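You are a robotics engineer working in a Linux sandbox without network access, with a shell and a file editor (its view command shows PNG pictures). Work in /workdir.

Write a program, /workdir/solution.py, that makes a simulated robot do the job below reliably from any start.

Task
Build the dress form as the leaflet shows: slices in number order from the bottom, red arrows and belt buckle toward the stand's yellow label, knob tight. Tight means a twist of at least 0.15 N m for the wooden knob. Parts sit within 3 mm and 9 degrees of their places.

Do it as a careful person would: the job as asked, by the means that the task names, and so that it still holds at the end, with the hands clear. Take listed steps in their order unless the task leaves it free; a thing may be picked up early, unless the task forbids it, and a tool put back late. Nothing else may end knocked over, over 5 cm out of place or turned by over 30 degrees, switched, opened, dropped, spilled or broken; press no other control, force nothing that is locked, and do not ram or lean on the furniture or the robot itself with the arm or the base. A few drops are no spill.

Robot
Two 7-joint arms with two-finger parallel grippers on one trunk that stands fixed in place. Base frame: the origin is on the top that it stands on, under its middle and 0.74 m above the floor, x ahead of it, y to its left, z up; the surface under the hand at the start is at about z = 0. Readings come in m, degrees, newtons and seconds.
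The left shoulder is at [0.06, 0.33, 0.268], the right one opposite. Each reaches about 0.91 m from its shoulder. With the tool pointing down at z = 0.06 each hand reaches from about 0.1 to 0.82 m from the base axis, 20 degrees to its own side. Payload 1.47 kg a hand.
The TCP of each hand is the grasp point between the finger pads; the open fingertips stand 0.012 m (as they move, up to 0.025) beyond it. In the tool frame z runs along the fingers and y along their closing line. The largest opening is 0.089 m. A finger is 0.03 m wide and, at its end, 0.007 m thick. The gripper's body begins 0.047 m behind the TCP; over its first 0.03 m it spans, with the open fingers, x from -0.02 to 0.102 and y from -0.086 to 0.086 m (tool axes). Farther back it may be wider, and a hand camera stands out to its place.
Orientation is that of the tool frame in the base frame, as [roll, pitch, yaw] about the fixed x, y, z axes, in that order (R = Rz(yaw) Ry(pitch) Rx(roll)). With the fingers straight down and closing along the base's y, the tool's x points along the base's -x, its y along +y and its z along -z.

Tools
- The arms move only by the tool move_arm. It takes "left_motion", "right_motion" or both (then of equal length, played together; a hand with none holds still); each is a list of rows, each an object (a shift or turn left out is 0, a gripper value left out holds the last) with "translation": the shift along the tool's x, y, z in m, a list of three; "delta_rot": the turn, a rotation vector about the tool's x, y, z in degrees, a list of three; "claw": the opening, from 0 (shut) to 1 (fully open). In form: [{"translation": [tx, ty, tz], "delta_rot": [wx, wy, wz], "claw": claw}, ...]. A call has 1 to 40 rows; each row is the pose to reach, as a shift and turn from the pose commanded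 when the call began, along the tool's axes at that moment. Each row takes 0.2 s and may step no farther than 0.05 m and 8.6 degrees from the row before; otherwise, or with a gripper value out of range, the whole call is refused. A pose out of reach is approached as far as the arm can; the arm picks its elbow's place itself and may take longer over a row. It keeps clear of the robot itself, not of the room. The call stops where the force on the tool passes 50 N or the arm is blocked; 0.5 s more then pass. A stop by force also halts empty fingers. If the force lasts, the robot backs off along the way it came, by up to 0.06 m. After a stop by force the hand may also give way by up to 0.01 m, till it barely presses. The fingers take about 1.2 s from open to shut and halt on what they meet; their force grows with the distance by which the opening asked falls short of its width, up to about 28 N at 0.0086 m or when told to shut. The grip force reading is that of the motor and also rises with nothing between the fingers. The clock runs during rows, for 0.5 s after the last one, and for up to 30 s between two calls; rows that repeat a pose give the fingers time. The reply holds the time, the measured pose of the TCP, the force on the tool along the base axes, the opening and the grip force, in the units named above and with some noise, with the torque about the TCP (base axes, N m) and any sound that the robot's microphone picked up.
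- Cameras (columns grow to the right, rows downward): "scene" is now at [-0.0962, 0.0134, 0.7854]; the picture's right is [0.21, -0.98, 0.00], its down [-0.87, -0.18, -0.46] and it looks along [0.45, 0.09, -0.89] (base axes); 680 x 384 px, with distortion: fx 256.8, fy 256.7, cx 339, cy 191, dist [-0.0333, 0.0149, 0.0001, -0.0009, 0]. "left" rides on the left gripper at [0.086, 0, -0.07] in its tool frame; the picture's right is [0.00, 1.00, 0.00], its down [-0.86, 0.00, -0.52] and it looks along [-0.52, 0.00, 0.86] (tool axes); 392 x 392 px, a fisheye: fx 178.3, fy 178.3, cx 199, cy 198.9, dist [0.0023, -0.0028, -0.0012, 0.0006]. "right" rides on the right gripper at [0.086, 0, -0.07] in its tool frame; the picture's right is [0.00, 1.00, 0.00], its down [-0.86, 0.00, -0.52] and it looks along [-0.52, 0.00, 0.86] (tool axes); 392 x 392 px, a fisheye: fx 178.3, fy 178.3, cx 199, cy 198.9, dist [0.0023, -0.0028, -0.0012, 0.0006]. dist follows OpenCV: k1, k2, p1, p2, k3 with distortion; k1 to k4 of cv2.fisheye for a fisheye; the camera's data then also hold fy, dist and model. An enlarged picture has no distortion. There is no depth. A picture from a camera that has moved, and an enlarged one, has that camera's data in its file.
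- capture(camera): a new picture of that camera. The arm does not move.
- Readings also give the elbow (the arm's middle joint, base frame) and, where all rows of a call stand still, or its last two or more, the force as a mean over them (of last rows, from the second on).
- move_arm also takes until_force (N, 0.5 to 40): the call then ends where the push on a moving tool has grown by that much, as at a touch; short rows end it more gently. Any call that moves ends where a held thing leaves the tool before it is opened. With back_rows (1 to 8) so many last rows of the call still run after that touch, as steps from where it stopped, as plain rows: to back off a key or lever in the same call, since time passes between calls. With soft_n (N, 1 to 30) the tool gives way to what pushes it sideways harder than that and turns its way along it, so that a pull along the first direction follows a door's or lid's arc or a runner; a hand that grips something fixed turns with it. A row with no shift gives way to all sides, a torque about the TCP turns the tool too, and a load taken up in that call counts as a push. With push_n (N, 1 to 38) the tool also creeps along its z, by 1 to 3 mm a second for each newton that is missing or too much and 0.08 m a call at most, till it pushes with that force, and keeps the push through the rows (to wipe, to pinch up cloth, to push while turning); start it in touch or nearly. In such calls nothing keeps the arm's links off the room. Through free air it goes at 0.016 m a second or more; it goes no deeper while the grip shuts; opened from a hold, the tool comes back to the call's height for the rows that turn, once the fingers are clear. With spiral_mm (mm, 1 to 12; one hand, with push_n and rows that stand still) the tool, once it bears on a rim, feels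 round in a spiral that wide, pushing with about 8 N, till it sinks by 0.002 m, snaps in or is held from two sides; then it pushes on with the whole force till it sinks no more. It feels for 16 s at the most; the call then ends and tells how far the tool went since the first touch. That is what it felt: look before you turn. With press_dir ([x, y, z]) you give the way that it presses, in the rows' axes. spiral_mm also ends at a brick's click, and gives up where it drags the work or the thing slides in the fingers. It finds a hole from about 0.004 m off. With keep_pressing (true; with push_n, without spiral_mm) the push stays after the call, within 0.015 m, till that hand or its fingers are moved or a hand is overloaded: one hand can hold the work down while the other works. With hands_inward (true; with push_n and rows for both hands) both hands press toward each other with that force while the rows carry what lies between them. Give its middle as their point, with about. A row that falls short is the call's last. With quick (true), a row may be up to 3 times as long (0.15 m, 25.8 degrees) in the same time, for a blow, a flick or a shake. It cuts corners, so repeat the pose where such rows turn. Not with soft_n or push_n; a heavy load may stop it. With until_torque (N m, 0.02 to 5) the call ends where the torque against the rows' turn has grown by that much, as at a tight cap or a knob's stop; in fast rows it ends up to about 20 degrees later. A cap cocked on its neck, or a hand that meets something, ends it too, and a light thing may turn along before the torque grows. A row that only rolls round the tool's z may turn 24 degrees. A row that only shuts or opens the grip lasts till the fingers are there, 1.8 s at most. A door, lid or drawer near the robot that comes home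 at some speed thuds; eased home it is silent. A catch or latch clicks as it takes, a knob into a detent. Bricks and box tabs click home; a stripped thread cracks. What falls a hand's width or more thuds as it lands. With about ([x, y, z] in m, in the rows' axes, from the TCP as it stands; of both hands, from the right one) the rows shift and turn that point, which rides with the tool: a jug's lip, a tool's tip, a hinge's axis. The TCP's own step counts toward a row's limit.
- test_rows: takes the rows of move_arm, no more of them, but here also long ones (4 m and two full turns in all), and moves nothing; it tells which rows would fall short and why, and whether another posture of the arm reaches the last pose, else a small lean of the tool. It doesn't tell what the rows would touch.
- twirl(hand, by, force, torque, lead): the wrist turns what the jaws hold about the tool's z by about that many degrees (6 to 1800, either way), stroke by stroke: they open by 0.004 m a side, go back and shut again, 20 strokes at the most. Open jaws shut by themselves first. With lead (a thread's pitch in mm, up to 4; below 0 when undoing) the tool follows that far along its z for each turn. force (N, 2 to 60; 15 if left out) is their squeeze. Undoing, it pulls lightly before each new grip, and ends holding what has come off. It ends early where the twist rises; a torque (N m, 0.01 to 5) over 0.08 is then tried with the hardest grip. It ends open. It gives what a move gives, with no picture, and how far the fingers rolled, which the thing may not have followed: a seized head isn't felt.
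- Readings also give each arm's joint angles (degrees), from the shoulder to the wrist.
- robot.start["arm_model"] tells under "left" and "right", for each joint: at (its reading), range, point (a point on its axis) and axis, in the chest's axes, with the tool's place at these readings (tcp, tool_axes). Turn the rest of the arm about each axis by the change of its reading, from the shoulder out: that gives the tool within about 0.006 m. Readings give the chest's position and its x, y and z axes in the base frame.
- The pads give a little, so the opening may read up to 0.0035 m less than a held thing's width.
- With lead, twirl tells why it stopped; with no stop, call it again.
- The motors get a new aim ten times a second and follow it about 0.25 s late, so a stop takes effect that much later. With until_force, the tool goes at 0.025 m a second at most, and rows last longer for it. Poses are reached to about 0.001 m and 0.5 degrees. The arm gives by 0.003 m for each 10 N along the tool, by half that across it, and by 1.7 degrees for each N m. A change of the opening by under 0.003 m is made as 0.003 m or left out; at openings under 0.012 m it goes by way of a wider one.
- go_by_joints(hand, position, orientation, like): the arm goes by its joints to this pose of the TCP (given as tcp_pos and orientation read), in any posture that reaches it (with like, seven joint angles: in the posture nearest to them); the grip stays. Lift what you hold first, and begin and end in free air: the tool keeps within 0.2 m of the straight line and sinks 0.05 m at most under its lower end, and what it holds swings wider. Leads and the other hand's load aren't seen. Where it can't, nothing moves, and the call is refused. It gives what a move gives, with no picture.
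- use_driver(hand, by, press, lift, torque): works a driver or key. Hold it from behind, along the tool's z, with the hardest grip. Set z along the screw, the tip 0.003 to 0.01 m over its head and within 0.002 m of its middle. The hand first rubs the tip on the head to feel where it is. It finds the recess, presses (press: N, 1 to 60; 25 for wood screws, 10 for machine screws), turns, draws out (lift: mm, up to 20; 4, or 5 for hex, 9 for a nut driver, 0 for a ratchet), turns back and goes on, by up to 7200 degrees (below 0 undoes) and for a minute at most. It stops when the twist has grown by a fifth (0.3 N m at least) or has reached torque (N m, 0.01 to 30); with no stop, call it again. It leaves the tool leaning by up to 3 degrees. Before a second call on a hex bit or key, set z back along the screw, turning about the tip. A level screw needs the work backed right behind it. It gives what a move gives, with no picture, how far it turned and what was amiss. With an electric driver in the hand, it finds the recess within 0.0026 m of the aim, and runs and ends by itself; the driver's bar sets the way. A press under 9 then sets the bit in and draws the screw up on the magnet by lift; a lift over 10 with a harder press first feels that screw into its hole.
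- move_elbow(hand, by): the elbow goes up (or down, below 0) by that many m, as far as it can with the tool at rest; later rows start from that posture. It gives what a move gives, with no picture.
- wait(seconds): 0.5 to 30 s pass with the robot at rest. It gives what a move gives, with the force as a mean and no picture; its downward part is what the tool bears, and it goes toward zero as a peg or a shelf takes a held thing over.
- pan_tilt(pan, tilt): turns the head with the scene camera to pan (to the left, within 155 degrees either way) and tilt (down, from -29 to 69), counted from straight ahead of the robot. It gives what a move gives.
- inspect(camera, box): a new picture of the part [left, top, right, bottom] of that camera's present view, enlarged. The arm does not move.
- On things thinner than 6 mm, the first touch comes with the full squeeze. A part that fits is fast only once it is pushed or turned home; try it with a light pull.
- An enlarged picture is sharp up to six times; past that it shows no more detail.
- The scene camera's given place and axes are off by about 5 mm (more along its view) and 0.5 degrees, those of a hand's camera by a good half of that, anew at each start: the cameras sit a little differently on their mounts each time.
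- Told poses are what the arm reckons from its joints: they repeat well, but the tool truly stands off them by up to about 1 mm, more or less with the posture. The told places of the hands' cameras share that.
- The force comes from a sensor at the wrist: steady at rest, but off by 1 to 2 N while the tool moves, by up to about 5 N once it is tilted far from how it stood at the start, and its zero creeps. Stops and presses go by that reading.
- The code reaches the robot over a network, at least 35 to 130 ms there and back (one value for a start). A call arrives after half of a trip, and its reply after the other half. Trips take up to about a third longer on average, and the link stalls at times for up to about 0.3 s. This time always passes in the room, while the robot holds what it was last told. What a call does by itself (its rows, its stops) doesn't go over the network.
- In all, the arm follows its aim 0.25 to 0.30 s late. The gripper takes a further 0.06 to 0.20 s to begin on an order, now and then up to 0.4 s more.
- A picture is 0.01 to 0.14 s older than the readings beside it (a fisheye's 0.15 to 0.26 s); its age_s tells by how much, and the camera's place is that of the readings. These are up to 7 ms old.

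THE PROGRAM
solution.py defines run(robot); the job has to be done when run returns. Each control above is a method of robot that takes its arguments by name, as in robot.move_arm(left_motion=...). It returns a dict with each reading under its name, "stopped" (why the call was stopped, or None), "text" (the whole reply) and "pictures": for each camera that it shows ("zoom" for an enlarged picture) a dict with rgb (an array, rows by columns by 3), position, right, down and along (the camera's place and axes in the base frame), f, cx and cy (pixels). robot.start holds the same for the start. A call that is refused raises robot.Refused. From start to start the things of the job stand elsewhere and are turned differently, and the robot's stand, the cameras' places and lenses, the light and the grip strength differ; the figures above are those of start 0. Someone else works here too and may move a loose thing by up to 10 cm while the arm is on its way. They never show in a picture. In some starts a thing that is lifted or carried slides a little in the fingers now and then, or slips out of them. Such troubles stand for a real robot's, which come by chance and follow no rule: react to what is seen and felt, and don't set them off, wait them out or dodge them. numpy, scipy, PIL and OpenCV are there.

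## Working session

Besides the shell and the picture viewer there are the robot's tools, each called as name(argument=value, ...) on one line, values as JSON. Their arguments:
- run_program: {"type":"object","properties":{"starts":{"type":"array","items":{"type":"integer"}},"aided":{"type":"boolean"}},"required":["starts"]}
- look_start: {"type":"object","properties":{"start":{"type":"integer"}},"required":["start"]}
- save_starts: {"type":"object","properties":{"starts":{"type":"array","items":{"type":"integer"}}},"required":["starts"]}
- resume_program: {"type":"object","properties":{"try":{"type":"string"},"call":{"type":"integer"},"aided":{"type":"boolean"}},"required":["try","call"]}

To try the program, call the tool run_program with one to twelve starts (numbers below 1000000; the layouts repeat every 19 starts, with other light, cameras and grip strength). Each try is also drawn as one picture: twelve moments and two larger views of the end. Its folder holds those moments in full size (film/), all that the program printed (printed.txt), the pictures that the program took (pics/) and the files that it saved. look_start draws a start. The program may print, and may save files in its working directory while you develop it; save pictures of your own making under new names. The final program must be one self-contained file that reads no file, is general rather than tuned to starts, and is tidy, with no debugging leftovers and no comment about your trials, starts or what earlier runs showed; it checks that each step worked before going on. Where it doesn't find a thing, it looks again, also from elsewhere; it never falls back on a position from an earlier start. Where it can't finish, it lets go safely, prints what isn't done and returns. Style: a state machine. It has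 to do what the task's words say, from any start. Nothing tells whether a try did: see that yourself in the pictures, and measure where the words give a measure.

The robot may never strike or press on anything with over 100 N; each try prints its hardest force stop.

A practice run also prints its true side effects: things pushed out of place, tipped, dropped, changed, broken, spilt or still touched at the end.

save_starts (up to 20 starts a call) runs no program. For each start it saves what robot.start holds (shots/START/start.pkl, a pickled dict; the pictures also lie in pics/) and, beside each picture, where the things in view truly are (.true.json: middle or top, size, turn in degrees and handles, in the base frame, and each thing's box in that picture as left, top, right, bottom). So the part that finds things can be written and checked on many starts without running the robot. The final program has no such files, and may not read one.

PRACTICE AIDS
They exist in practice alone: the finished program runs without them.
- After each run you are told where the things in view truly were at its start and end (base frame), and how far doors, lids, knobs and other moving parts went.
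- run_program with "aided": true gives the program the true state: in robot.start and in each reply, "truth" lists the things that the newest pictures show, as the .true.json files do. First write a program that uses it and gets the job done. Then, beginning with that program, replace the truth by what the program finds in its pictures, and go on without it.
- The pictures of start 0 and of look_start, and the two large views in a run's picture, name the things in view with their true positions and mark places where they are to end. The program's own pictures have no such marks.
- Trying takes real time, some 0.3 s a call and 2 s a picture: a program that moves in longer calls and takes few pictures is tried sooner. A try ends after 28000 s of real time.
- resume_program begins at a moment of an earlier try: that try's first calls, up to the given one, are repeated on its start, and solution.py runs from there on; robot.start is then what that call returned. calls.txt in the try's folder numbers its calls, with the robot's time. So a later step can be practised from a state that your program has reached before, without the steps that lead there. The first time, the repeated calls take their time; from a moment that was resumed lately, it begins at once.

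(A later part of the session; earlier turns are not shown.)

```bash
cd /workdir; ls; wc -l src/*.py; cat build.py; cat src/a_head.py src/b_shapes.py src/c_view.py
```

```text
build.py
dev
pics
runs
shots
solution.py
src
src_019
start0
view
  109 src/a_head.py
  109 src/b_shapes.py
  121 src/c_view.py
  143 src/d_find.py
  166 src/e_room.py
  213 src/f_arm.py
  108 src/g_bench.py
  203 src/h_grips.py
  501 src/i_job.py
 1673 total
"""build.py final | dev [state.pkl [experiment.py]]"""
import sys,os,pickle,zlib,base64,glob
src=''.join(open(f).read() for f in sorted(glob.glob('/workdir/src/*.py')))
if sys.argv[1]!='final':
    resume=None
    if len(sys.argv)>2:
        d=pickle.load(open(sys.argv[2],'rb')); s=int(os.path.dirname(sys.argv[2]).split('start')[1])
        first=pickle.load(open(os.path.dirname(sys.argv[2])+'/first.pkl','rb'))
        resume=base64.b64encode(zlib.compress(pickle.dumps((first,d)))).decode(); print('resume at call',d['n'],d['next'])
    states='after observe survey calibrate locate_post search inspect lost plan nudge hover pick carry_to_post align thread feel lower release check check_knob tighten set_down recover back_off finish turn_over'
    src+=f"\n\nRESUME={resume!r}\nVERBOSE={int(os.environ.get('V',0))}\nSAVE=True\nQUICK={int(os.environ.get('Q',0))}\nSTATES={states!r}\n"+open('/workdir/dev/dbg.py').read()
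    if len(sys.argv)>3: src+=open(sys.argv[3]).read()
open('/workdir/solution.py','w').write(src)
compile(src,'solution.py','exec'); print(src.count('\n'),'lines')
"""Builds the dress form of the leaflet: slices, belt, neck, choker and knob on the stand's post.

Lengths are in metres and angles in degrees. A pose is a 4 x 4 matrix. A part's frame has its
origin under the middle of its hole, z up, and its arrow or buckle toward -y.
"""
from contextlib import suppress
from dataclasses import dataclass
from itertools import product

import cv2
import numpy as np
from scipy import ndimage
from scipy.spatial.transform import Rotation

# ---------------------------------------------------------------------------------- poses

UP = np.array([0.0, 0.0, 1.0])
FLIPPED = np.diag([1.0, -1.0, -1.0, 1.0])
norm = np.linalg.norm
inv = np.linalg.inv


def turn(axis, degrees):
    return Rotation.from_euler(axis, degrees, degrees=True).as_matrix()


def frame(position=(0, 0, 0), rotation=np.eye(3)):
    pose = np.eye(4)
    pose[:3, :3], pose[:3, 3] = rotation, position
    return pose


def level(position, yaw):
    return frame(position, turn("z", yaw))


def twist(vector):
    """The pose of a shift (three values) and a rotation vector in radians (three more)."""
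    return frame(vector[:3], Rotation.from_rotvec(vector[3:6]).as_matrix())


def rotation_vector(pose):
    return Rotation.from_matrix(pose[..., :3, :3]).as_rotvec()


def carry(pose, points):
    return np.asarray(points, float) @ pose[:3, :3].T + pose[:3, 3]


def shifted(pose, offset):
    return frame(offset) @ pose


def at_height(pose, z):
    return shifted(pose, UP * (z - pose[2, 3]))


def between(start, end, share):
    swing = Rotation.from_rotvec(share * rotation_vector(inv(start) @ end)).as_matrix()
    return frame(start[:3, 3] + share * (end - start)[:3, 3], start[:3, :3] @ swing)


def distance(a, b):
    return norm((a - b)[:3, 3])


def angle(a, b):
    return np.degrees(norm(rotation_vector(inv(a) @ b)))


def stations(path, step=0.05, degrees=15):
    """The path's poses, with others in between so that none is far from the next."""
    poses = [path[0]]
    for last, pose in zip(path, path[1:]):
        count = max(1, int(np.ceil(max(distance(last, pose) / step, angle(last, pose) / degrees))))
        poses += [between(last, pose, k / count) for k in range(1, count + 1)]
    return poses


def yaw_of(pose):
    return np.degrees(np.arctan2(pose[1, 0] - pose[0, 1], pose[0, 0] + pose[1, 1]))


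def tilt_of(pose):
    return np.degrees(np.arccos(np.clip(pose[2, 2], -1, 1)))


def on_its_side(pose):
    return 45 < tilt_of(pose) < 135


def upside_down(pose):
    return tilt_of(pose) >= 135


def wrap(degrees, period=360):
    return (degrees + period / 2) % period - period / 2


def hand_axes(heading, lean):
    """Fingers down, the camera toward `heading`, and the wrist leaning to the camera's side."""
    return turn("z", heading) @ turn("y", lean) @ FLIPPED[:3, :3]


def camera_pose(picture):
    axes = np.transpose([picture["right"], picture["down"], picture["along"]])
    return frame(picture["position"], Rotation.from_matrix(axes).as_matrix())


# ---------------------------------------------------------------------------------- the parts

SLICE_HEIGHT = 0.018
BOARD_HEIGHT = 0.006
POST_HEIGHT = 0.263
POST_SHOULDER = 0.248
POST_RADIUS = 0.007
THREAD_LENGTH = 0.006
THREAD_PITCH_MM = 1.0


def oval(half_length, front, back, z, power=2.3):
    """A superellipse round the hole that reaches `front` toward -y and `back` toward +y."""
    around = np.linspace(0, 2 * np.pi, 48, endpoint=False)
    x, y = (np.sign(v) * abs(v) ** (2 / power) for v in (np.cos(around), np.sin(around)))
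    return np.column_stack([half_length * x, (back + front) / 2 * y + (back - front) / 2, np.full(48, z)])


def circle(radius, z):
    return oval(radius, radius, radius, z, 2)


def oblong(half_length, half_width, z, y=0.0):
    return np.array([(i * half_length, y + j * half_width, z) for i in (-1, 1) for j in (-1, 1)])


@dataclass(eq=False)
class Shape:
    """`outlines` are convex sets of points, each with the tone that is stronger inside than outside.

    `seat` is the height of the part's place above the stand's foot, and `symmetry` the smallest
    turn about its axis that leaves it the same.
    """
    name: str
    body: np.ndarray
    outlines: list
    seat: float = 0.0
    symmetry: int = 360
    number: int = 0

    @property
    def middle(self):
        return (self.body.min(0) + self.body.max(0)) / 2

    @property
    def size(self):
        return np.ptp(self.body, axis=0)

    def showing(self, pose):
        """The outlines that are seen from above when the part has this pose."""
        if on_its_side(pose):
            return [(self.body, self.outlines[0][1])]
        if upside_down(pose) and self.number:
            return [(oval(*BOTTOMS[self.number], 0), "wood"), (slot(0), "dark")]
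        return self.outlines


# Half length, front and back of each slice's top; most slices begin as the one under them ends.
TOPS = {1: (0.0438, 0.0263, 0.0303), 2: (0.0428, 0.0253, 0.0313), 3: (0.0388, 0.0238, 0.0278),
        4: (0.0328, 0.0233, 0.0233), 5: (0.0285, 0.0195, 0.0195), 6: (0.0343, 0.0253, 0.0233),
        7: (0.0383, 0.0328, 0.0248), 8: (0.0408, 0.0278, 0.0238), 9: (0.0448, 0.0203, 0.0203),
        10: (0.0238, 0.0173, 0.0173)}
BOTTOMS = {**{number + 1: top for number, top in TOPS.items()},
           1: (0.0413, 0.0253, 0.0273), 5: TOPS[5], 6: (0.0318, 0.0225, 0.0225)}


def slot(z):
    return oblong(0.00725, 0.00375, z)


def block(name, top, bottom, seat, **more):
    """A wooden part with a slot for the post."""
    return Shape(name, np.vstack([top, bottom]), [(top, "wood"), (slot(top[0, 2]), "dark")], seat, **more)


def ring(name, outer, wall, height, tone, seat, power=2.3, **more):
    top, inner = oval(*outer, height, power), oval(*np.subtract(outer, wall), height, power)
    body = np.vstack([top, oval(*outer, 0, power)])
    return Shape(name, body, [(body, tone), (top, "wood"), (inner, "hollow")], seat, **more)


def plain(name, faces, tone, **more):
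    return Shape(name, np.vstack(faces), [(np.vstack(faces), tone)], **more)


def entry_height(shape):
    """The height above the stand's foot at which a part that is lowered may catch on an edge."""
    if shape in GOES_ROUND:
        return GOES_ROUND[shape].seat + GOES_ROUND[shape].size[2]
    return POST_HEIGHT if shape is KNOB else POST_SHOULDER


SLICES = [block(f"slice {number}", oval(*top, SLICE_HEIGHT), oval(*BOTTOMS[number], 0),
                0.032 + SLICE_HEIGHT * number, number=number) for number, top in TOPS.items()]
BELT = ring("belt", (0.0336, 0.0246, 0.0246), 0.004, 0.012, "brown", SLICES[4].seat)
NECK = block("neck", oval(0.0125, 0.012, 0.012, 0.02), oval(0.0125, 0.012, 0.012, 0), 0.23, symmetry=180)
CHOKER = ring("choker", (0.0174,) * 3, 0.0035, 0.009, "gold", NECK.seat, power=2, symmetry=0)
KNOB = plain("knob", [circle(0.0118, 0), circle(0.0128, 0.017), circle(0.0134, 0.026), circle(0.012, 0.0285),
                      circle(0.0076, 0.031)], "brown", seat=0.25 + THREAD_LENGTH, symmetry=0)
ORDER = [*SLICES[:5], BELT, *SLICES[5:], NECK, CHOKER, KNOB]
GOES_ROUND = {BELT: SLICES[4], CHOKER: NECK}

LABEL = oblong(0.0237, 0.0114, 0.0156, -0.0405)
FOOT = np.vstack([circle(0.0598, 0), circle(0.0585, 0.013)])
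STAND = Shape("stand", FOOT, [(LABEL, "gold"), (FOOT, "dark")])
BOARD = plain("board", [oblong(0.35, 0.14, BOARD_HEIGHT)], "dark")
LEAFLET = plain("leaflet", [oblong(0.21, 0, 0), oblong(0.21, 0, 0.265, 0.153)], "light")


# ---------------------------------------------------------------------------------- pictures

MOUNT_SPREAD = (0.003, 0.003, 0.005, 0.006, 0.006, 0.006)
LYING_LOOSE = (0.01, 0.01, 0.004, 0.15, 0.15, 0.3)
LYING_FLAT = (0.01, 0.01, 1e-5, 1e-4, 1e-4, 0.3)
FREE_TO_ROLL = (0.005, 0.005, 0.005, 0.05, 0.3, 0.05)
IN_THE_FINGERS = (0.0015, 0.0015, 0.0015, 0.04, 0.06, 0.03)
ON_THE_THREAD = (0.001, 0.001, 0.004, 0.01, 0.01, 0.01)
ON_THE_POST = (0.002, 0.002, 0.002, 0.01, 0.01, 0.1)


class View:
    """An enlarged picture, which is free of distortion, as maps of the tones that mark the parts."""

    def __init__(self, picture, eye):
        self.told, self.eye = camera_pose(picture), eye
        self.focal, self.centre = picture["f"], np.array([picture["cx"], picture["cy"]])
        red, green, blue = cv2.split(cv2.GaussianBlur(picture["rgb"] / eye.cast, (0, 0), 0.8).astype(np.float32))
        self.height, self.width = red.shape
        self.tones = {"wood": (red + green - 2 * blue) / 200, "hollow": (2 * blue - red - green) / 200,
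                      "light": (red + green) / 300, "dark": -(red + green) / 300,
                      "brown": 2 * np.log((red + 10) / (green + 10)), "gold": np.log((green + 10) / (blue + 10))}

    @property
    def pose(self):
        return self.told @ self.eye.correction

    def project(self, points, pose=None):
        seen = carry(inv(self.pose if pose is None else pose), points)
        return self.focal * seen[..., :2] / np.maximum(seen[..., 2:], 0.01) + self.centre

    def on_plane(self, pixels, plane):
        """Where the pixels' rays meet the xy plane of a pose, in that pose's frame."""
        camera = inv(plane) @ self.pose
        rays = np.insert((np.asarray(pixels) - self.centre) / self.focal, 2, 1, axis=-1) @ camera[:3, :3].T
        return camera[:3, 3] - rays * camera[2, 3] / rays[..., 2:]

    def holds(self, pixels, margin=0):
        return ((pixels >= margin) & (pixels <= np.array([self.width, self.height]) - 1 - margin)).all(-1)

    def sample(self, tone, pixels):
        return ndimage.map_coordinates(self.tones[tone], [pixels[..., 1], pixels[..., 0]], order=1, mode="nearest")

    def pixel_size(self, position):
        return carry(inv(self.pose), position)[2] / self.focal

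    def edges(self, points, pose, tone, reach):
        """Searches across a convex outline for its edge.

        Gives points of the outline in the part's frame, the outline's normals in the picture, the
        pixels at which the tone falls most, and by how much it does.
        """
        pixels = self.project(carry(pose, points))
        hull = cv2.convexHull(pixels.astype(np.float32), returnPoints=False)[:, 0]
        first, second = hull, np.roll(hull, -1)
        sides = pixels[second] - pixels[first]
        lengths = np.maximum(norm(sides, axis=1), 1e-6)
        count = 72 if len(points) > 8 else 28
        along = (np.arange(count) + 0.5) * lengths.sum() / count
        side = np.searchsorted(np.cumsum(lengths), along)
        share = ((np.cumsum(lengths)[side] - along) / lengths[side])[:, None]
        spots = share * points[first[side]] + (1 - share) * points[second[side]]
        normals = (sides / lengths[:, None])[side] @ np.array([[0, -1], [1, 0]])
        reach = max(2.5, reach / self.pixel_size(pose[:3, 3]))
        blur = max(0.7, 0.0003 / self.pixel_size(pose[:3, 3]))
        steps = np.arange(-reach - 3 * blur, reach + 3 * blur, 0.5)
        origins = self.project(carry(pose, spots))
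        profiles = self.sample(tone, origins[:, None] + steps[:, None] * normals[:, None])
        falls = -ndimage.gaussian_filter1d(profiles, 2 * blur, order=1) * 8 * blur
        best = np.where(abs(steps) <= reach, falls * (1 - 0.3 * (steps / reach) ** 2), -np.inf).argmax(1)
        before, peak, after = (falls[np.arange(count), best + k] for k in (-1, 0, 1))
        bend = np.minimum(before + after - 2 * peak, -1e-9)
        found = origins + (steps[best] + np.clip(0.25 * (before - after) / bend, -0.5, 0.5))[:, None] * normals
        return spots, normals, found, np.where(self.holds(found, 2), peak, 0)


def outline_misses(outlines, views, pose, reach):
    """Finds the outlines' edges near this pose; gives a function for how far other poses miss them."""
    found = [(view, *view.edges(points, pose, tone, reach)) for view in views for points, tone in outlines]
    weights = np.concatenate([fall > max(0.04, 0.3 * np.percentile(fall, 75)) for *_, fall in found])

    def misses(other, correction=np.eye(4)):
        return np.concatenate([((view.project(carry(other, spots), view.pose @ correction) - pixels) * normals).sum(1)
                               * view.pixel_size(pose[:3, 3]) for view, spots, normals, pixels, _ in found])

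    return misses, weights


def refine(shape, views, pose, spread, reaches=(0.004, 0.002, 0.001), eye=None):
    """Fits the shape's pose to its edges; gives the pose and the share of the edges that agree.

    `spread` tells how far each of the six coordinates may be off (m, radians). With `eye`, that
    camera's place on its mount is fitted too.
    """
    spread = np.array([*spread, *(MOUNT_SPREAD if eye else ())])
    start, mount, total = pose, eye.correction if eye else None, np.zeros(len(spread))
    middle, outlines = frame(shape.middle), shape.showing(pose)

    def moved(change):
        return start @ middle @ twist(change[:6] * spread[:6]) @ inv(middle)

    for reach in reaches:
        misses, weights = outline_misses(outlines, views, pose, reach)

        def residuals(change):
            correction = inv(eye.correction) @ mount @ twist(change[6:] * spread[6:]) if eye else np.eye(4)
            return misses(moved(change), correction)

        for _ in range(3):
            miss = residuals(total)
            slopes = np.transpose([(residuals(total + 0.01 * unit) - miss) / 0.01 for unit in np.eye(len(total))])
            trust = weights / (1 + (3 * miss / reach) ** 2) ** 2 / (0.0005 + 0.2 * reach) ** 2
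            total -= np.linalg.solve(slopes.T * trust @ slopes + np.eye(len(total)), slopes.T * trust @ miss + total)
        pose = moved(total)
        if eye:
            eye.correction = mount @ twist(total[6:] * spread[6:])
    misses, weights = outline_misses(outlines, views, pose, 0.002)
    tolerance = max(0.0005, views[0].pixel_size(pose[:3, 3]))
    return pose, np.mean(weights & (abs(misses(pose)) < tolerance))
```

```bash
cd /workdir; cat src/d_find.py src/e_room.py
```

```text
# ---------------------------------------------------------------------------------- finding things

def glyph(number):
    """The number as it is printed on a slice, in pixels of 0.5 mm."""
    sheet = np.zeros((200, 300), np.uint8)
    cv2.putText(sheet, str(number), (30, 150), cv2.FONT_HERSHEY_SIMPLEX, 5, 255, 18 if number < 10 else 20)
    x, y, width, height = cv2.boundingRect(sheet)
    size = {1: (10, 23), 10: (22, 15)}.get(number, (16, 23))
    small = cv2.resize(sheet[y:y + height, x:x + width], size, interpolation=cv2.INTER_AREA)
    pads = [((whole - part) // 2, (whole - part + 1) // 2) for whole, part in zip((27, 24), small.shape)]
    return cv2.GaussianBlur(np.pad(small, pads).astype(np.float32), (0, 0), 1)


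GLYPHS = {number: glyph(number) for number in TOPS}
SURE_SCORES = {STAND: 0.3, KNOB: 0.42, BELT: 0.45, NECK: 0.72}


def number_match(view, shape, pose):
    """How well the print beside the slot matches the slice's number, up to 1."""
    x, y = np.meshgrid(np.arange(-14.5, 15) * 0.0005, np.arange(16, -17, -1) * 0.0005)
    spots = np.dstack([x - shape.outlines[0][0][:, 0].max() / 2 - 0.003, y, np.full(x.shape, SLICE_HEIGHT)])
    patch = view.sample("dark", view.project(carry(pose, spots)))
    patch[spots[..., 0] > -0.0085] = np.percentile(patch, 25)
    return cv2.matchTemplate(patch, GLYPHS[shape.number], cv2.TM_CCOEFF_NORMED).max()


def buckle_gold(views, pose):
    """How golden the belt is where its buckle should be."""
    spots = carry(pose, [(x, -y, z) for x in (-0.003, 0, 0.003) for y in (0.0255, 0.0265) for z in (0.004, 0.007, 0.01)])
    return max(np.percentile(view.sample("gold", view.project(spots)), 80) for view in views)


def patches(view, mask, z):
    """For each patch of the mask: its outline, its middle pixel, and its size and yaw at height z."""
    mask = cv2.morphologyEx(mask.astype(np.uint8), cv2.MORPH_OPEN, np.ones((2, 2), np.uint8))
    mask = cv2.morphologyEx(mask, cv2.MORPH_CLOSE, np.ones((3, 3), np.uint8))
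    for contour in cv2.findContours(mask, cv2.RETR_EXTERNAL, cv2.CHAIN_APPROX_NONE)[0]:
        hull = cv2.convexHull(contour)[:, 0]
        if len(hull) < 4 or not view.holds(hull, 1).all():
            continue
        points = view.on_plane(hull, frame((0, 0, z)))[:, :2]
        moments = cv2.moments(1000 * points.astype(np.float32))
        if 200 < moments["m00"] < 8000:
            yaw = np.degrees(np.arctan2(2 * moments["mu11"], moments["mu20"] - moments["mu02"])) / 2
            middle = np.array([moments["m10"], moments["m01"]]) / moments["m00"] / 1000
            yield hull, view.project((*middle, z)), np.ptp(points @ turn("z", yaw)[:2, :2], axis=0), yaw


def resting(shape, view, pixel, yaw, roll=0, share=0.5):
    """The shape with a pose in which it lies on the table, and shows at the pixel with this share of its height."""
    height = shape.size[1 if roll % 180 else 2]
    place = view.on_plane(pixel, frame((0, 0, 0.004 + share * height))) + (0.004 + height / 2) * UP
    return shape, level(place, yaw) @ frame(rotation=turn("x", roll)) @ frame(-shape.middle)


def guesses(view, due):
    """For each patch of a part's colour, the shapes and rough poses that might explain it.

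    The part that is due may have fallen out of the fingers, and onto another side.
    """
    wood, brown, gold = (view.tones[tone] for tone in ("wood", "brown", "gold"))
    red = (brown > 1.0) & (wood > 0.15)
    tan = (gold > 0.1) & (gold < 0.55) & (brown > -0.25) & (wood > 0.16)
    for hull, middle, (length, width), yaw in patches(view, tan | red, 0.022):
        inside = cv2.fillConvexPoly(np.zeros(red.shape, np.uint8), hull, 1) > 0
        arrow = np.argwhere(red & inside)[:, ::-1]
        if len(arrow) >= 4 and 0.04 < length < 0.11:
            tail, tip = view.on_plane((middle, np.median(arrow, axis=0)), frame((0, 0, 0.022)))
            facing = np.degrees(np.arctan2(tip[0] - tail[0], tail[1] - tip[1]))
            yield [resting(shape, view, middle, facing, share=1) for shape in SLICES
                   if 0.75 < 2 * TOPS[shape.number][0] / length < 1.3]
        elif len(arrow) < 4 and length < 0.055 and width > 0.017:
            top = np.argwhere(inside & (wood > 0.8 * np.percentile(wood[inside], 90))).mean(0)[::-1]
            yield [resting(NECK, view, top, heading, share=1) for heading in range(0, 180, 45)] + [
                resting(NECK, view, middle, heading, 90) for heading in range(0, 180, 30) if due is NECK]
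        elif len(arrow) < 4 and due.number and 0.75 < 2 * BOTTOMS[due.number][0] / length < 1.3:
            yield [resting(due, view, middle, heading, 180, share=1) for heading in (yaw, yaw + 180)]
    for _, middle, (length, width), yaw in patches(view, (gold > 0.55) & (brown < 0.8), 0.014):
        if 0.028 < length < 0.06:
            label = view.on_plane(middle, frame((0, 0, BOARD_HEIGHT + LABEL[0, 2]))) + BOARD_HEIGHT * UP
            yield [resting(CHOKER, view, middle, 0)] + [
                (STAND, level(label, heading) @ frame(LABEL.mean(0) * (0, -1, 0)))
                for heading in (yaw, yaw + 180) if width < 0.03]
    for _, middle, (length, width), yaw in patches(view, (brown > 0.42) & (gold < 0.55) & (wood < 0.7), 0.014):
        if 0.055 < length < 0.095 and width > 0.035:
            yield [resting(BELT, view, middle, yaw + heading) for heading in (0, -25, 25)]
        elif 0.02 < length < 0.06 and width > 0.018:
            yield [resting(KNOB, view, middle, 0)] + [resting(KNOB, view, middle, heading, 85)
                                                      for heading in range(0, 360, 45)]


@dataclass
class Sighting:
    shape: Shape
    pose: np.ndarray
    score: float

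    @property
    def place(self):
        return carry(self.pose, self.shape.middle)

    @property
    def fallen(self):
        return self.shape is not KNOB and tilt_of(self.pose) > 45

    @property
    def sure(self):
        return self.score > (0.52 if self.fallen else SURE_SCORES.get(self.shape, 0.58))


def fit(shape, views, pose):
    """The sighting of a part that rests near this pose. A slice scores by its number too."""
    spread = LYING_FLAT if shape is STAND else FREE_TO_ROLL if shape is KNOB or on_its_side(pose) else LYING_LOOSE
    seen = Sighting(shape, *refine(shape, views, pose, spread, (0.007, 0.004, 0.002, 0.001)))
    if seen.fallen:
        seen.score *= 0.75
    elif shape.number:
        seen.score = min(1, seen.score / 0.8) * max(number_match(view, shape, seen.pose) for view in views)
    elif shape is BELT:
        seen.pose = max((seen.pose, seen.pose @ level((0, 0, 0), 180)), key=lambda way: buckle_gold(views, way))
    return seen


def find_parts(view, due):
    sightings = [max((fit(shape, [view], pose) for shape, pose in options), key=lambda sighting: sighting.score)
                 for options in guesses(view, due) if options]
    return [sighting for sighting in sightings if sighting.sure]


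def find_sheet(view, shape, xs, ys):
    """The pose of a large oblong that faces the robot, by the contrast along its near and side edges."""
    (corners, tone), = shape.outlines
    corners = np.unique(corners, axis=0)[[0, 1, 3, 2]]
    edge = np.vstack([np.linspace(a, b, 20, endpoint=False) for a, b in zip(corners, np.roll(corners, -1, 0))])
    rim = 0.012 * (edge - shape.middle) / shape.size.max() * 2
    places = np.array([(x, y, 0) for x in xs for y in ys])
    inner, outer = (view.sample(tone, view.project(places[:, None] + (edge + side * rim) @ turn("z", -90).T))
                    for side in (-1, 1))
    near = edge[:, 1] < corners[:, 1].max()
    best = places[np.clip(inner - outer, -0.05, 0.05)[:, near].sum(1).argmax()]
    return refine(shape, [view], level(best, -90), (0.01, 0.01, 1e-5, 1e-4, 1e-4, 0.03), (0.015, 0.008))[0]


# ---------------------------------------------------------------------------------- keeping clear

OPEN = 0.089
FINGER_HALF_WIDTH = 0.015
TRAVEL_HEIGHT = 0.38


def fingertip(opening):
    """How far the fingertips stand beyond the TCP; they advance as they close."""
    return np.interp(opening, [0.025, 0.04, 0.055, 0.07, OPEN], [0.0248, 0.0238, 0.0217, 0.018, 0.012])


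def hand_balls(*openings):
    """Balls (x, y, z, radius) in the tool frame that outline the hand at these openings."""
    balls = [(0.094, 0, -0.084, 0.018), (0.06, 0, -0.11, 0.012), (-0.044, 0, -0.103, 0.02),
             (0, 0, -0.15, 0.045), (0, 0, -0.19, 0.05), (0, 0, -0.25, 0.055), (-0.057, 0, -0.085, 0),
             (-0.02, 0, -0.047, 0), (-0.005, 0, -0.047, 0), (0.01, 0, -0.047, 0), (0.03, 0, -0.047, 0)]
    for side in (-1, 1):
        balls += [(0.101, side * 0.013, -0.0665, 0.002), (0.113, side * 0.013, -0.087, 0.002),
                  (-0.057, side * 0.018, -0.085, 0), (-0.057, side * 0.018, -0.122, 0),
                  (0.005, side * 0.024, -0.075, 0.03), (0.003, side * 0.02, -0.115, 0.037)]
        for opening in openings:
            tip, inner = fingertip(opening), opening / 2
            balls += [(x, side * (inner + y), tip - z, 0.0005) for y in (0, 0.007)
                      for x in (-FINGER_HALF_WIDTH, 0, FINGER_HALF_WIDTH) for z in (0, 0.015, 0.03)]
            balls += [(0, side * (inner + 0.007), tip - 0.019, 0.009),
                      (0, side * (inner + 0.01), tip - 0.046, 0.015),
                      (0, side * (inner + 0.031), tip - 0.075, 0.015)]
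    return np.array(balls, float)


class Room:
    """What the arms must not touch: upright prisms with rounded ends, and convex solids."""

    def __init__(self):
        self.prisms = []
        self.solids = []
        self.add_solid([(UP, (0, 0, 0))])
        self.add_prism((0, 0), 0.055, 0.05)
        self.add_prism((-0.01, 0), 0.045, 1.0)
        for y in (-0.33, 0.33):
            self.add_prism((0.06, y), 0.068, 0.025)
            self.add_prism((0.06, y), 0.055, 0.2)
            self.add_prism((0.06, y), 0.105, 0.36, bottom=0.19)
        self.own_prisms = len(self.prisms)

    def add_prism(self, middle, radius, top, bottom=-1.0, yaw=0.0, half_length=0.0):
        along = np.radians(yaw)
        self.prisms.append((*middle[:2], np.cos(along), np.sin(along), half_length, radius, bottom, top))

    def add_solid(self, faces):
        """Each face is an outward normal and a point on the face."""
        normals = np.array([np.divide(normal, norm(normal)) for normal, _ in faces])
        self.solids.append((normals, (normals * [point for _, point in faces]).sum(1)))

    def add_part(self, shape, pose, margin, headroom):
        body = carry(pose, shape.body)
        yaw = np.degrees(np.arctan2(pose[1, 0], pose[0, 0]))
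        length, width = np.ptp(body @ turn("z", yaw), axis=0)[:2]
        if on_its_side(pose):
            width = length = norm(shape.size[1:])
        self.add_prism(carry(pose, shape.middle), width / 2 + margin, body[:, 2].max() + headroom,
                       yaw=yaw, half_length=max(length - width, 0) / 2)

    def gap(self, points, radii, berth=0.0):
        """The smallest gap left by balls with these middles (..., balls, 3).

        `berth` is kept in addition from all but the robot's own body, which the robot avoids by itself.
        """
        x, y, cos, sin, half_length, radius, bottom, top = np.array(self.prisms).T
        dx, dy, z = points[..., 0, None] - x, points[..., 1, None] - y, points[..., 2, None]
        beside = np.hypot(np.maximum(abs(dx * cos + dy * sin) - half_length, 0), dy * cos - dx * sin) - radius
        beyond = np.maximum(z - top, bottom - z)
        gaps = np.where((beside > 0) & (beyond > 0), np.hypot(beside, beyond), np.maximum(beside, beyond))
        gaps[..., self.own_prisms:] -= berth
        gaps = gaps.min(-1)
        for normals, offsets in self.solids:
            gaps = np.minimum(gaps, (points @ normals.T - offsets).max(-1))
        return (gaps - radii).min(-1)

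    def hand_gap(self, path, balls):
        """The smallest gap that the hand leaves on its way along the poses."""
        return self.gap(np.array([carry(pose, balls[:, :3]) for pose in stations(path, 0.015, 5)]), balls[:, 3]).min()


class Chain:
    """The kinematics of one arm, for many postures at once."""

    FOREARM = np.linspace(0.32, 0, 9)
    LINK_RADII = np.array([0.09, *np.linspace(0.07, 0.06, 9)])

    def __init__(self, model, chest):
        self.rest = np.array(model["at"])
        self.low, self.high = np.array(model["range"]).T
        self.points = carry(chest, model["point"])
        axes = np.array(model["axis"]) @ chest[:3, :3].T
        self.axes = axes / norm(axes, axis=1)[:, None]
        self.tool = chest @ frame(model["tcp"], Rotation.from_matrix(np.transpose(model["tool_axes"])).as_matrix())
        self.shoulder = self.points[0]
        self.side = np.sign(self.shoulder[1])
        self.skew = np.array([np.cross(np.eye(3), axis) for axis in self.axes])

    def forward(self, postures):
        """The tool's pose, and a point and the axis of each joint."""
        turned = np.radians(postures - self.rest)[..., None, None]
        joints = np.eye(3) + np.sin(turned) * self.skew + (1 - np.cos(turned)) * (self.skew @ self.skew)
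        moved = np.tile(np.eye(4), (len(postures), 1, 1))
        points, axes = np.zeros((2, len(postures), 7, 3))
        for j in range(7):
            points[:, j] = moved[:, :3, :3] @ self.points[j] + moved[:, :3, 3]
            axes[:, j] = moved[:, :3, :3] @ self.axes[j]
            moved[:, :3, :3] = moved[:, :3, :3] @ joints[:, j]
            moved[:, :3, 3] = points[:, j] - moved[:, :3, :3] @ self.points[j]
        return moved @ self.tool, points, axes

    def solve(self, pose, postures):
        """The postures nearest to the given ones that reach the pose, and which of them do."""
        for _ in range(25):
            tools, points, axes = self.forward(postures)
            miss = np.hstack([pose[:3, 3] - tools[:, :3, 3], 0.25 * rotation_vector(pose @ inv(tools))])
            if abs(miss).max() < 2e-4:
                break
            slopes = np.concatenate([np.cross(axes, tools[:, None, :3, 3] - points), 0.25 * axes], 2)
            square = slopes.transpose(0, 2, 1) @ slopes + 1e-4 * np.eye(6)
            step = (slopes @ np.linalg.solve(square, miss[..., None]))[..., 0]
            postures = postures + np.degrees(step) / np.maximum(1, abs(step).max(1) / 0.4)[:, None]
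        return postures, norm(miss, axis=1) < 1e-3

    def bearing(self, position):
        """The direction of a place as seen from the shoulder."""
        return np.degrees(np.arctan2(position[1] - self.shoulder[1], position[0] - self.shoulder[0]))

    def postures(self, pose):
        bearing = -self.side * self.bearing(carry(pose, (0, 0, -0.15)))
        heading = -self.side * np.degrees(np.arctan2(pose[1, 0], pose[0, 0]))
        seeds = [(bearing + swivel, lift, -0.7 * swivel, 110, 0, 80, wrap(bearing - heading))
                 for swivel in range(-75, 76, 15) for lift in (-30, 30)]
        postures, reached = self.solve(pose, np.array(seeds, float))
        postures[:, ::2] = wrap(postures[:, ::2])
        return postures[reached]

    def slack(self, postures):
        """Degrees left to the nearest joint limit or to a stretched wrist."""
        to_limit = np.minimum(postures - self.low, self.high - postures).min(-1)
        return np.minimum(to_limit, postures[..., 5])

    def links(self, postures):
        """Middles of balls along the elbow and forearm; LINK_RADII are their radii."""
        _, points, axes = self.forward(postures)
        forearm = -self.side * axes[:, 4]
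        return np.stack([points[:, 3]] + [points[:, 4] - back * forearm for back in self.FOREARM], 1)

    def rate(self, postures, path, room, caution=1.0):
        """How well each posture can follow the path of poses from its first one; -inf if it cannot."""
        slack, gap, elbow = np.full((3, len(postures)), np.inf)
        for pose in stations(path, 0.07, 20):
            postures, reached = self.solve(pose, postures)
            links = self.links(postures)
            slack = np.minimum(slack, np.where(reached, self.slack(postures), -1))
            gap = np.minimum(gap, room.gap(links, self.LINK_RADII, 0.03))
            elbow = np.minimum(elbow, links[:, 0, 2])
        score = elbow + 0.006 * np.minimum(slack, 25) + np.minimum(gap, 0.03)
        clear = (slack > 6 * caution) & (gap > 0.012 * (caution - 1)) & (elbow > 0.3 + 0.08 * caution)
        return np.where(clear, score, -np.inf)
```

```bash
cd /workdir; cat src/f_arm.py src/g_bench.py
```

```text
# ---------------------------------------------------------------------------------- the robot

PARKED_POSTURE = np.array([15.0, -45, -45, 106, -31, 107, 60])
READY_POSTURE = np.array([15.0, -15, 0, 100, 0, 95, 0])


class Trouble(Exception):
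    """A step did not work out; the state machine decides how to go on."""


class Eye:
    """One camera. `correction` takes its told pose to its true one."""

    def __init__(self, robot, name):
        self.robot, self.name = robot, name
        self.lens = robot.start["pictures"][name]
        self.correction = np.eye(4)
        colours = self.lens["rgb"].reshape(-1, 3).astype(float)
        lit = colours[(colours.min(1) > 30) & (colours.max(1) < 235)]
        greys = lit[np.ptp(lit, axis=1) < 0.3 * lit.max(1)]
        self.cast = np.median(greys / greys[:, 1:2], axis=0)

    def pixels(self, rays):
        """Where directions in the camera's frame fall in its whole picture."""
        k, off_axis = self.lens["dist"], np.maximum(np.hypot(rays[:, 0], rays[:, 1]), 1e-9)
        if self.lens["model"] == "fisheye":
            bent = np.arctan2(off_axis, rays[:, 2])
        else:
            bent = off_axis / np.maximum(rays[:, 2], 1e-3)
        bent = bent * (1 + k[0] * bent ** 2 + k[1] * bent ** 4)
        return rays[:, :2] * (self.lens["f"] * bent / off_axis)[:, None] + (self.lens["cx"], self.lens["cy"])

    def zoom(self, told, points):
        """An enlarged picture that holds the points, taken from the told pose of the camera."""
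        height, width = self.lens["rgb"].shape[:2]
        pixels = self.pixels(carry(inv(told @ self.correction), points))
        low = np.clip(pixels.min(0), 0, (width - 20, height - 20))
        high = np.clip(pixels.max(0), low + 20, (width, height))
        return self.enlarge((*low, *high))

    def enlarge(self, box):
        reply = self.robot.inspect(camera=self.name, box=[int(round(edge)) for edge in box])
        return View(reply["pictures"]["zoom"], self)


class Arm:
    """One arm with its hand and camera. `aim` follows the pose that the robot was last told."""

    def __init__(self, robot, name):
        self.robot, self.name = robot, name
        start = robot.start
        self.readings = start
        chest = frame(start["chest position"], Rotation.from_matrix(np.transpose(start["chest axes"])).as_matrix())
        self.chain = Chain(start["arm_model"][name], chest)
        self.eye = Eye(robot, name)
        self.mount = inv(self.pose) @ camera_pose(start["pictures"][name])
        self.aim = self.pose
        self.calibrated = False
        self.parked = False

    def read(self, key):
        return np.array(self.readings[f"{self.name}_{key}"], float)

    @property
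    def pose(self):
        return frame(self.read("tcp_pos"), turn("xyz", self.read("orientation")))

    @property
    def opening(self):
        return float(self.read("gripper_width"))

    @property
    def posture(self):
        return self.read("joint angles")[None]

    @property
    def wrench(self):
        """The force on the tool and the torque about the TCP."""
        return np.array([self.read("contact_force"), self.read("torque")])

    def rows(self, pose, step):
        step = max(step, distance(self.aim, pose) / 36)
        relative = [inv(self.aim) @ station for station in stations([self.aim, pose], step, 7)[1:]]
        return [{"translation": row[:3, 3].tolist(), "delta_rot": np.degrees(rotation_vector(row)).tolist()}
                for row in relative]

    def move(self, pose, step=0.04, opening=None, settle=False, **options):
        """Goes straight to the pose; gives the reason if the robot stopped on the way."""
        rows = self.rows(pose, step)
        if opening is not None:
            rows[0]["claw"] = float(np.clip(opening / OPEN, 0, 1))
        if settle:
            rows += [dict(rows[-1]), dict(rows[-1])]
        self.parked = False
        self.readings = self.robot.move_arm(**{f"{self.name}_motion": rows}, **options)
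        stopped, start, way = self.readings["stopped"], self.aim, (pose - self.aim)[:3, 3]
        if stopped and norm(way) > 1e-4:
            self.aim = between(start, pose, (self.pose - start)[:3, 3] @ way / (way @ way))
        else:
            self.aim = pose
        self.catch_up(0 if "soft_n" in options or "push_n" in options else 0.0012 if settle else 0.003)
        return stopped

    def catch_up(self, play):
        """Sets `aim` right by the readings, if they differ from it by more than the arm's play."""
        if angle(self.aim, self.pose) > 1:
            self.aim = self.pose
        elif distance(self.aim, self.pose) > play:
            self.aim = frame(self.pose[:3, 3], self.aim[:3, :3])

    def reach(self, pose, **options):
        """Moves through free air, and makes up for a small miss; tells whether the arm got to the pose."""
        for _ in range(3):
            if stopped := self.move(pose, **options):
                raise Trouble(f"the {self.name} hand was stopped ({stopped})")
            if not 0 < distance(self.aim, pose) < 0.015:
                break
        return distance(self.pose, pose) < 0.004 and angle(self.pose, pose) < 2

    def go(self, pose, **options):
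        if not self.reach(pose, **options):
            raise Trouble(f"the {self.name} hand fell short")

    def set_opening(self, opening):
        self.readings = self.robot.move_arm(**{f"{self.name}_motion": [{"claw": float(min(opening / OPEN, 1))}]})

    def twirl(self, degrees, torque, lead):
        """Screws what lies between the fingers; gives the reason if the robot stopped early."""
        self.readings = self.robot.twirl(hand=self.name, by=degrees, torque=torque, lead=lead)
        self.aim = self.pose
        return self.readings["stopped"]

    def rise(self, room):
        """Goes up to travel height; where that is out of reach, with the hand more upright and nearer."""
        for share in (0, 0.4, 1):
            if self.aim[2, 3] > TRAVEL_HEIGHT - 0.01:
                return
            upright = frame(self.aim[:3, 3], hand_axes(yaw_of(self.aim @ FLIPPED), 0))
            nearer = -0.04 * turn("z", self.chain.bearing(self.aim[:3, 3]))[:, 0]
            pose = at_height(between(self.aim, shifted(upright, nearer), share), TRAVEL_HEIGHT)
            if not share or room.hand_gap([self.aim, pose], hand_balls(self.opening)) > 0:
                self.reach(pose)
        if self.aim[2, 3] < TRAVEL_HEIGHT - 0.03:
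            raise Trouble(f"the {self.name} hand cannot rise")

    def by_joints(self, pose, posture):
        """Goes by the joints from one high pose to another; tells whether the robot found a way."""
        euler = Rotation.from_matrix(pose[:3, :3]).as_euler("xyz", degrees=True)
        try:
            self.readings = self.robot.go_by_joints(hand=self.name, position=pose[:3, 3].tolist(),
                                                    orientation=euler.tolist(), like=posture.tolist())
        except self.robot.Refused:
            return False
        self.parked, self.aim = False, pose
        self.catch_up(0.003)
        if self.readings["stopped"]:
            raise Trouble(f"the {self.name} arm was held up ({self.readings['stopped']})")
        return True

    def swing(self, pose, postures):
        """Goes by the joints to the pose in one of the postures, if need be by way of an easy posture."""
        for roll in (None, self.posture[0, 6], postures[0][6]):
            if roll is not None:
                easy = np.append(READY_POSTURE[:6], np.clip(roll, -150, 150))
                self.by_joints(self.chain.forward(easy[None])[0][0], easy)
            if any(self.by_joints(pose, posture) for posture in postures[:2]):
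                return
        raise Trouble(f"the {self.name} arm found no way")

    def plan(self, path, room):
        """(Score, posture) of each way to come down from travel height and follow the path, the best first."""
        path = [at_height(path[0], max(TRAVEL_HEIGHT, path[0][2, 3]))] + list(path)
        postures, ways = self.chain.postures(path[0]), []
        if len(postures):
            scores = self.chain.rate(postures, path, room) - 1e-4 * abs(postures - self.posture).max(1)
            for index in np.argsort(-scores):
                if np.isfinite(scores[index]) and all(abs(postures[index] - other).max() > 20 for _, other in ways):
                    ways.append((scores[index], postures[index]))
        return ways

    def can_follow(self, path, room, caution=1.0):
        """Whether the arm can go on along the path as it stands."""
        return np.isfinite(self.chain.rate(self.posture, [self.aim] + list(path), room, caution)[0])

    def travel(self, path, room, balls):
        """Goes to the path's first pose, low if there is room, in a posture that can follow the rest."""
        goal = path[0]
        for height in (0, 0.14, TRAVEL_HEIGHT):
            route = [at_height(pose, height) for pose in (self.aim, goal) if pose[2, 3] < height] + [goal]
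            if room.hand_gap([self.aim] + route, balls) > 0.004 and self.can_follow(route + path[1:], room):
                if all(self.reach(pose, settle=pose is goal) for pose in route):
                    return
                break
        ways = self.plan(path, room)
        if not ways:
            raise Trouble(f"the {self.name} arm has no way there")
        self.rise(room)
        self.swing(at_height(goal, max(TRAVEL_HEIGHT, goal[2, 3])), [posture for _, posture in ways])
        self.go(goal, settle=True)

    def park(self, room):
        if not self.parked:
            self.rise(room)
            side = self.chain.side
            self.swing(frame((0.2, side * 0.64, 0.42), hand_axes(side * 90, 0)), [PARKED_POSTURE])
            self.parked = True

    def look(self, place, radius, height=0.02):
        """An enlarged picture of an upright cylinder about that place."""
        rims = np.vstack([circle(radius, z) for z in (-height / 2, height / 2)])
        return self.eye.zoom(self.pose @ self.mount, rims + place)


# ---------------------------------------------------------------------------------- the bench

class Bench:
    """What the cameras have shown so far."""

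    def __init__(self):
        self.parts = {}
        self.mounted = []
        self.board = self.leaflet = self.stand = None
        self.measured = False

    @property
    def due(self):
        """The part whose turn it is."""
        return ORDER[min(len(self.mounted), len(ORDER) - 1)]

    def is_drawing(self, view, sighting):
        """Whether what was seen is printed on the leaflet."""
        sheet = self.leaflet @ frame(rotation=turn("x", 60))
        across = view.on_plane(view.project(sighting.place), sheet)[0]
        return carry(inv(sheet), sighting.place)[2] < 0 and abs(across) < 0.215

    def is_another(self, sighting):
        """Whether what looks like a fallen part lies where another part is known to be."""
        return sighting.fallen and any(norm(other.place - sighting.place) < 0.015
                                       for other in self.parts.values() if other.shape is not sighting.shape)

    def sightings(self, views):
        """The best sighting of each thing in the pictures that is on the table and not yet mounted."""
        found = []
        for view in views:
            for sighting in find_parts(view, self.due):
                ray = sighting.place - view.pose[:3, 3]
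                near = norm((sighting.place - self.board[:3, 3])[:2]) < 0.6 and -ray[2] > 0.4 * norm(ray)
                mistaken = sighting.shape in self.mounted or self.is_drawing(view, sighting) or self.is_another(sighting)
                if near and not mistaken:
                    found.append(sighting)
        return {sighting.shape: sighting for sighting in sorted(found, key=lambda sighting: sighting.score)}

    def place(self, sighting, doubt):
        """Notes where a part is. One that is tilted by less than `doubt` degrees is taken to lie flat."""
        shape, place = sighting.shape, sighting.place
        over = FLIPPED if upside_down(sighting.pose) else np.eye(4)
        if tilt_of(sighting.pose @ over) < doubt:
            on_board = (abs(carry(inv(self.board), place)) < BOARD.size / 2)[:2].all()
            place[2] = max(place[2], on_board * BOARD_HEIGHT + shape.size[2] / 2 - 0.0005)
            sighting.pose = level(place, yaw_of(sighting.pose @ over)) @ over @ frame(-shape.middle)
        self.parts[shape] = sighting

    def note(self, views):
        seen = self.sightings(views)
        for shape, sighting in seen.items():
            if shape is not STAND:
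                self.place(sighting, 30 if shape is KNOB else 8)
        return seen

    def shift(self, offset):
        """Corrects what the head has seen by what a hand has measured."""
        self.measured = True
        self.board, self.leaflet = shifted(self.board, offset), shifted(self.leaflet, offset)
        for sighting in self.parts.values():
            sighting.pose = shifted(sighting.pose, offset)

    def room(self, without=None, margin=0.003):
        room = Room()
        if self.stand is None:
            return room
        board, leaflet = self.board, self.leaflet
        room.add_solid([(UP, carry(board, (0, 0, BOARD_HEIGHT)))] + [
            (side * board[:3, axis], carry(board, side * (BOARD.size / 2 + margin) * (1, 1, 0)))
            for axis in (0, 1) for side in (-1, 1)])
        room.add_solid([(leaflet[:3, :3] @ (0, -0.866, 0.5), carry(leaflet, (0, -0.005 - margin, 0))),
                        (UP, (0, 0, 0.275))] +
                       [(side * leaflet[:3, 0], carry(leaflet, (side * (0.215 + margin), 0, 0))) for side in (-1, 1)])
        room.add_solid([(-leaflet[:3, 1], carry(leaflet, (0, 0.17, 0)))])
        for side in (-1, 1):
            room.add_solid([(board[:3, :3] @ (-1.2 * side, 0, 1), carry(board, (side * 0.455, 0, 0))), (UP, 0.3 * UP)])
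            room.add_solid([(-side * board[:3, 0], carry(board, (side * 0.485, 0, 0))), (UP, 0.125 * UP)])
        for radius, top in ((0.06, 0.016), (0.018, SLICES[0].seat), (POST_RADIUS, POST_HEIGHT + margin)):
            room.add_prism(self.stand[:2, 3], radius + margin, self.stand[2, 3] + top)
        for shape in self.mounted:
            room.add_part(shape, shifted(self.stand, shape.seat * UP), 0.001, 0)
        for shape, sighting in self.parts.items():
            if shape is not without:
                room.add_part(shape, sighting.pose, margin, margin)
        return room

    def post_hides(self, place, lens):
        """Whether the stand may be in the way of a look from the lens at a place beside it."""
        ray = np.linspace(place, lens, 12) - self.stand[:3, 3]
        near = (norm(ray[:, :2], axis=1) < 0.05) & (ray[:, 2] < POST_HEIGHT)
        return near.any() and not near[0]

    def free_spots(self, shape):
        """Places on the board for the part, those with more room round them first."""
        spots = carry(self.board, [(x, y, BOARD_HEIGHT) for x in np.arange(-0.3, 0.301, 0.02)
                                   for y in np.arange(-0.09, 0.051, 0.02)])
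        gaps = np.minimum(norm((spots - self.stand[:3, 3])[:, :2], axis=1) - 0.09, 0.1)
        for other, sighting in self.parts.items():
            if other is not shape:
                gaps = np.minimum(gaps, norm((spots - sighting.place)[:, :2], axis=1) - other.size[0] / 2)
        chosen = []
        for index in np.argsort(-gaps):
            if gaps[index] > shape.size[0] / 2 + 0.005 and all(norm(spots[index] - spot) > 0.05 for spot in chosen):
                chosen.append(spots[index])
        return chosen
```

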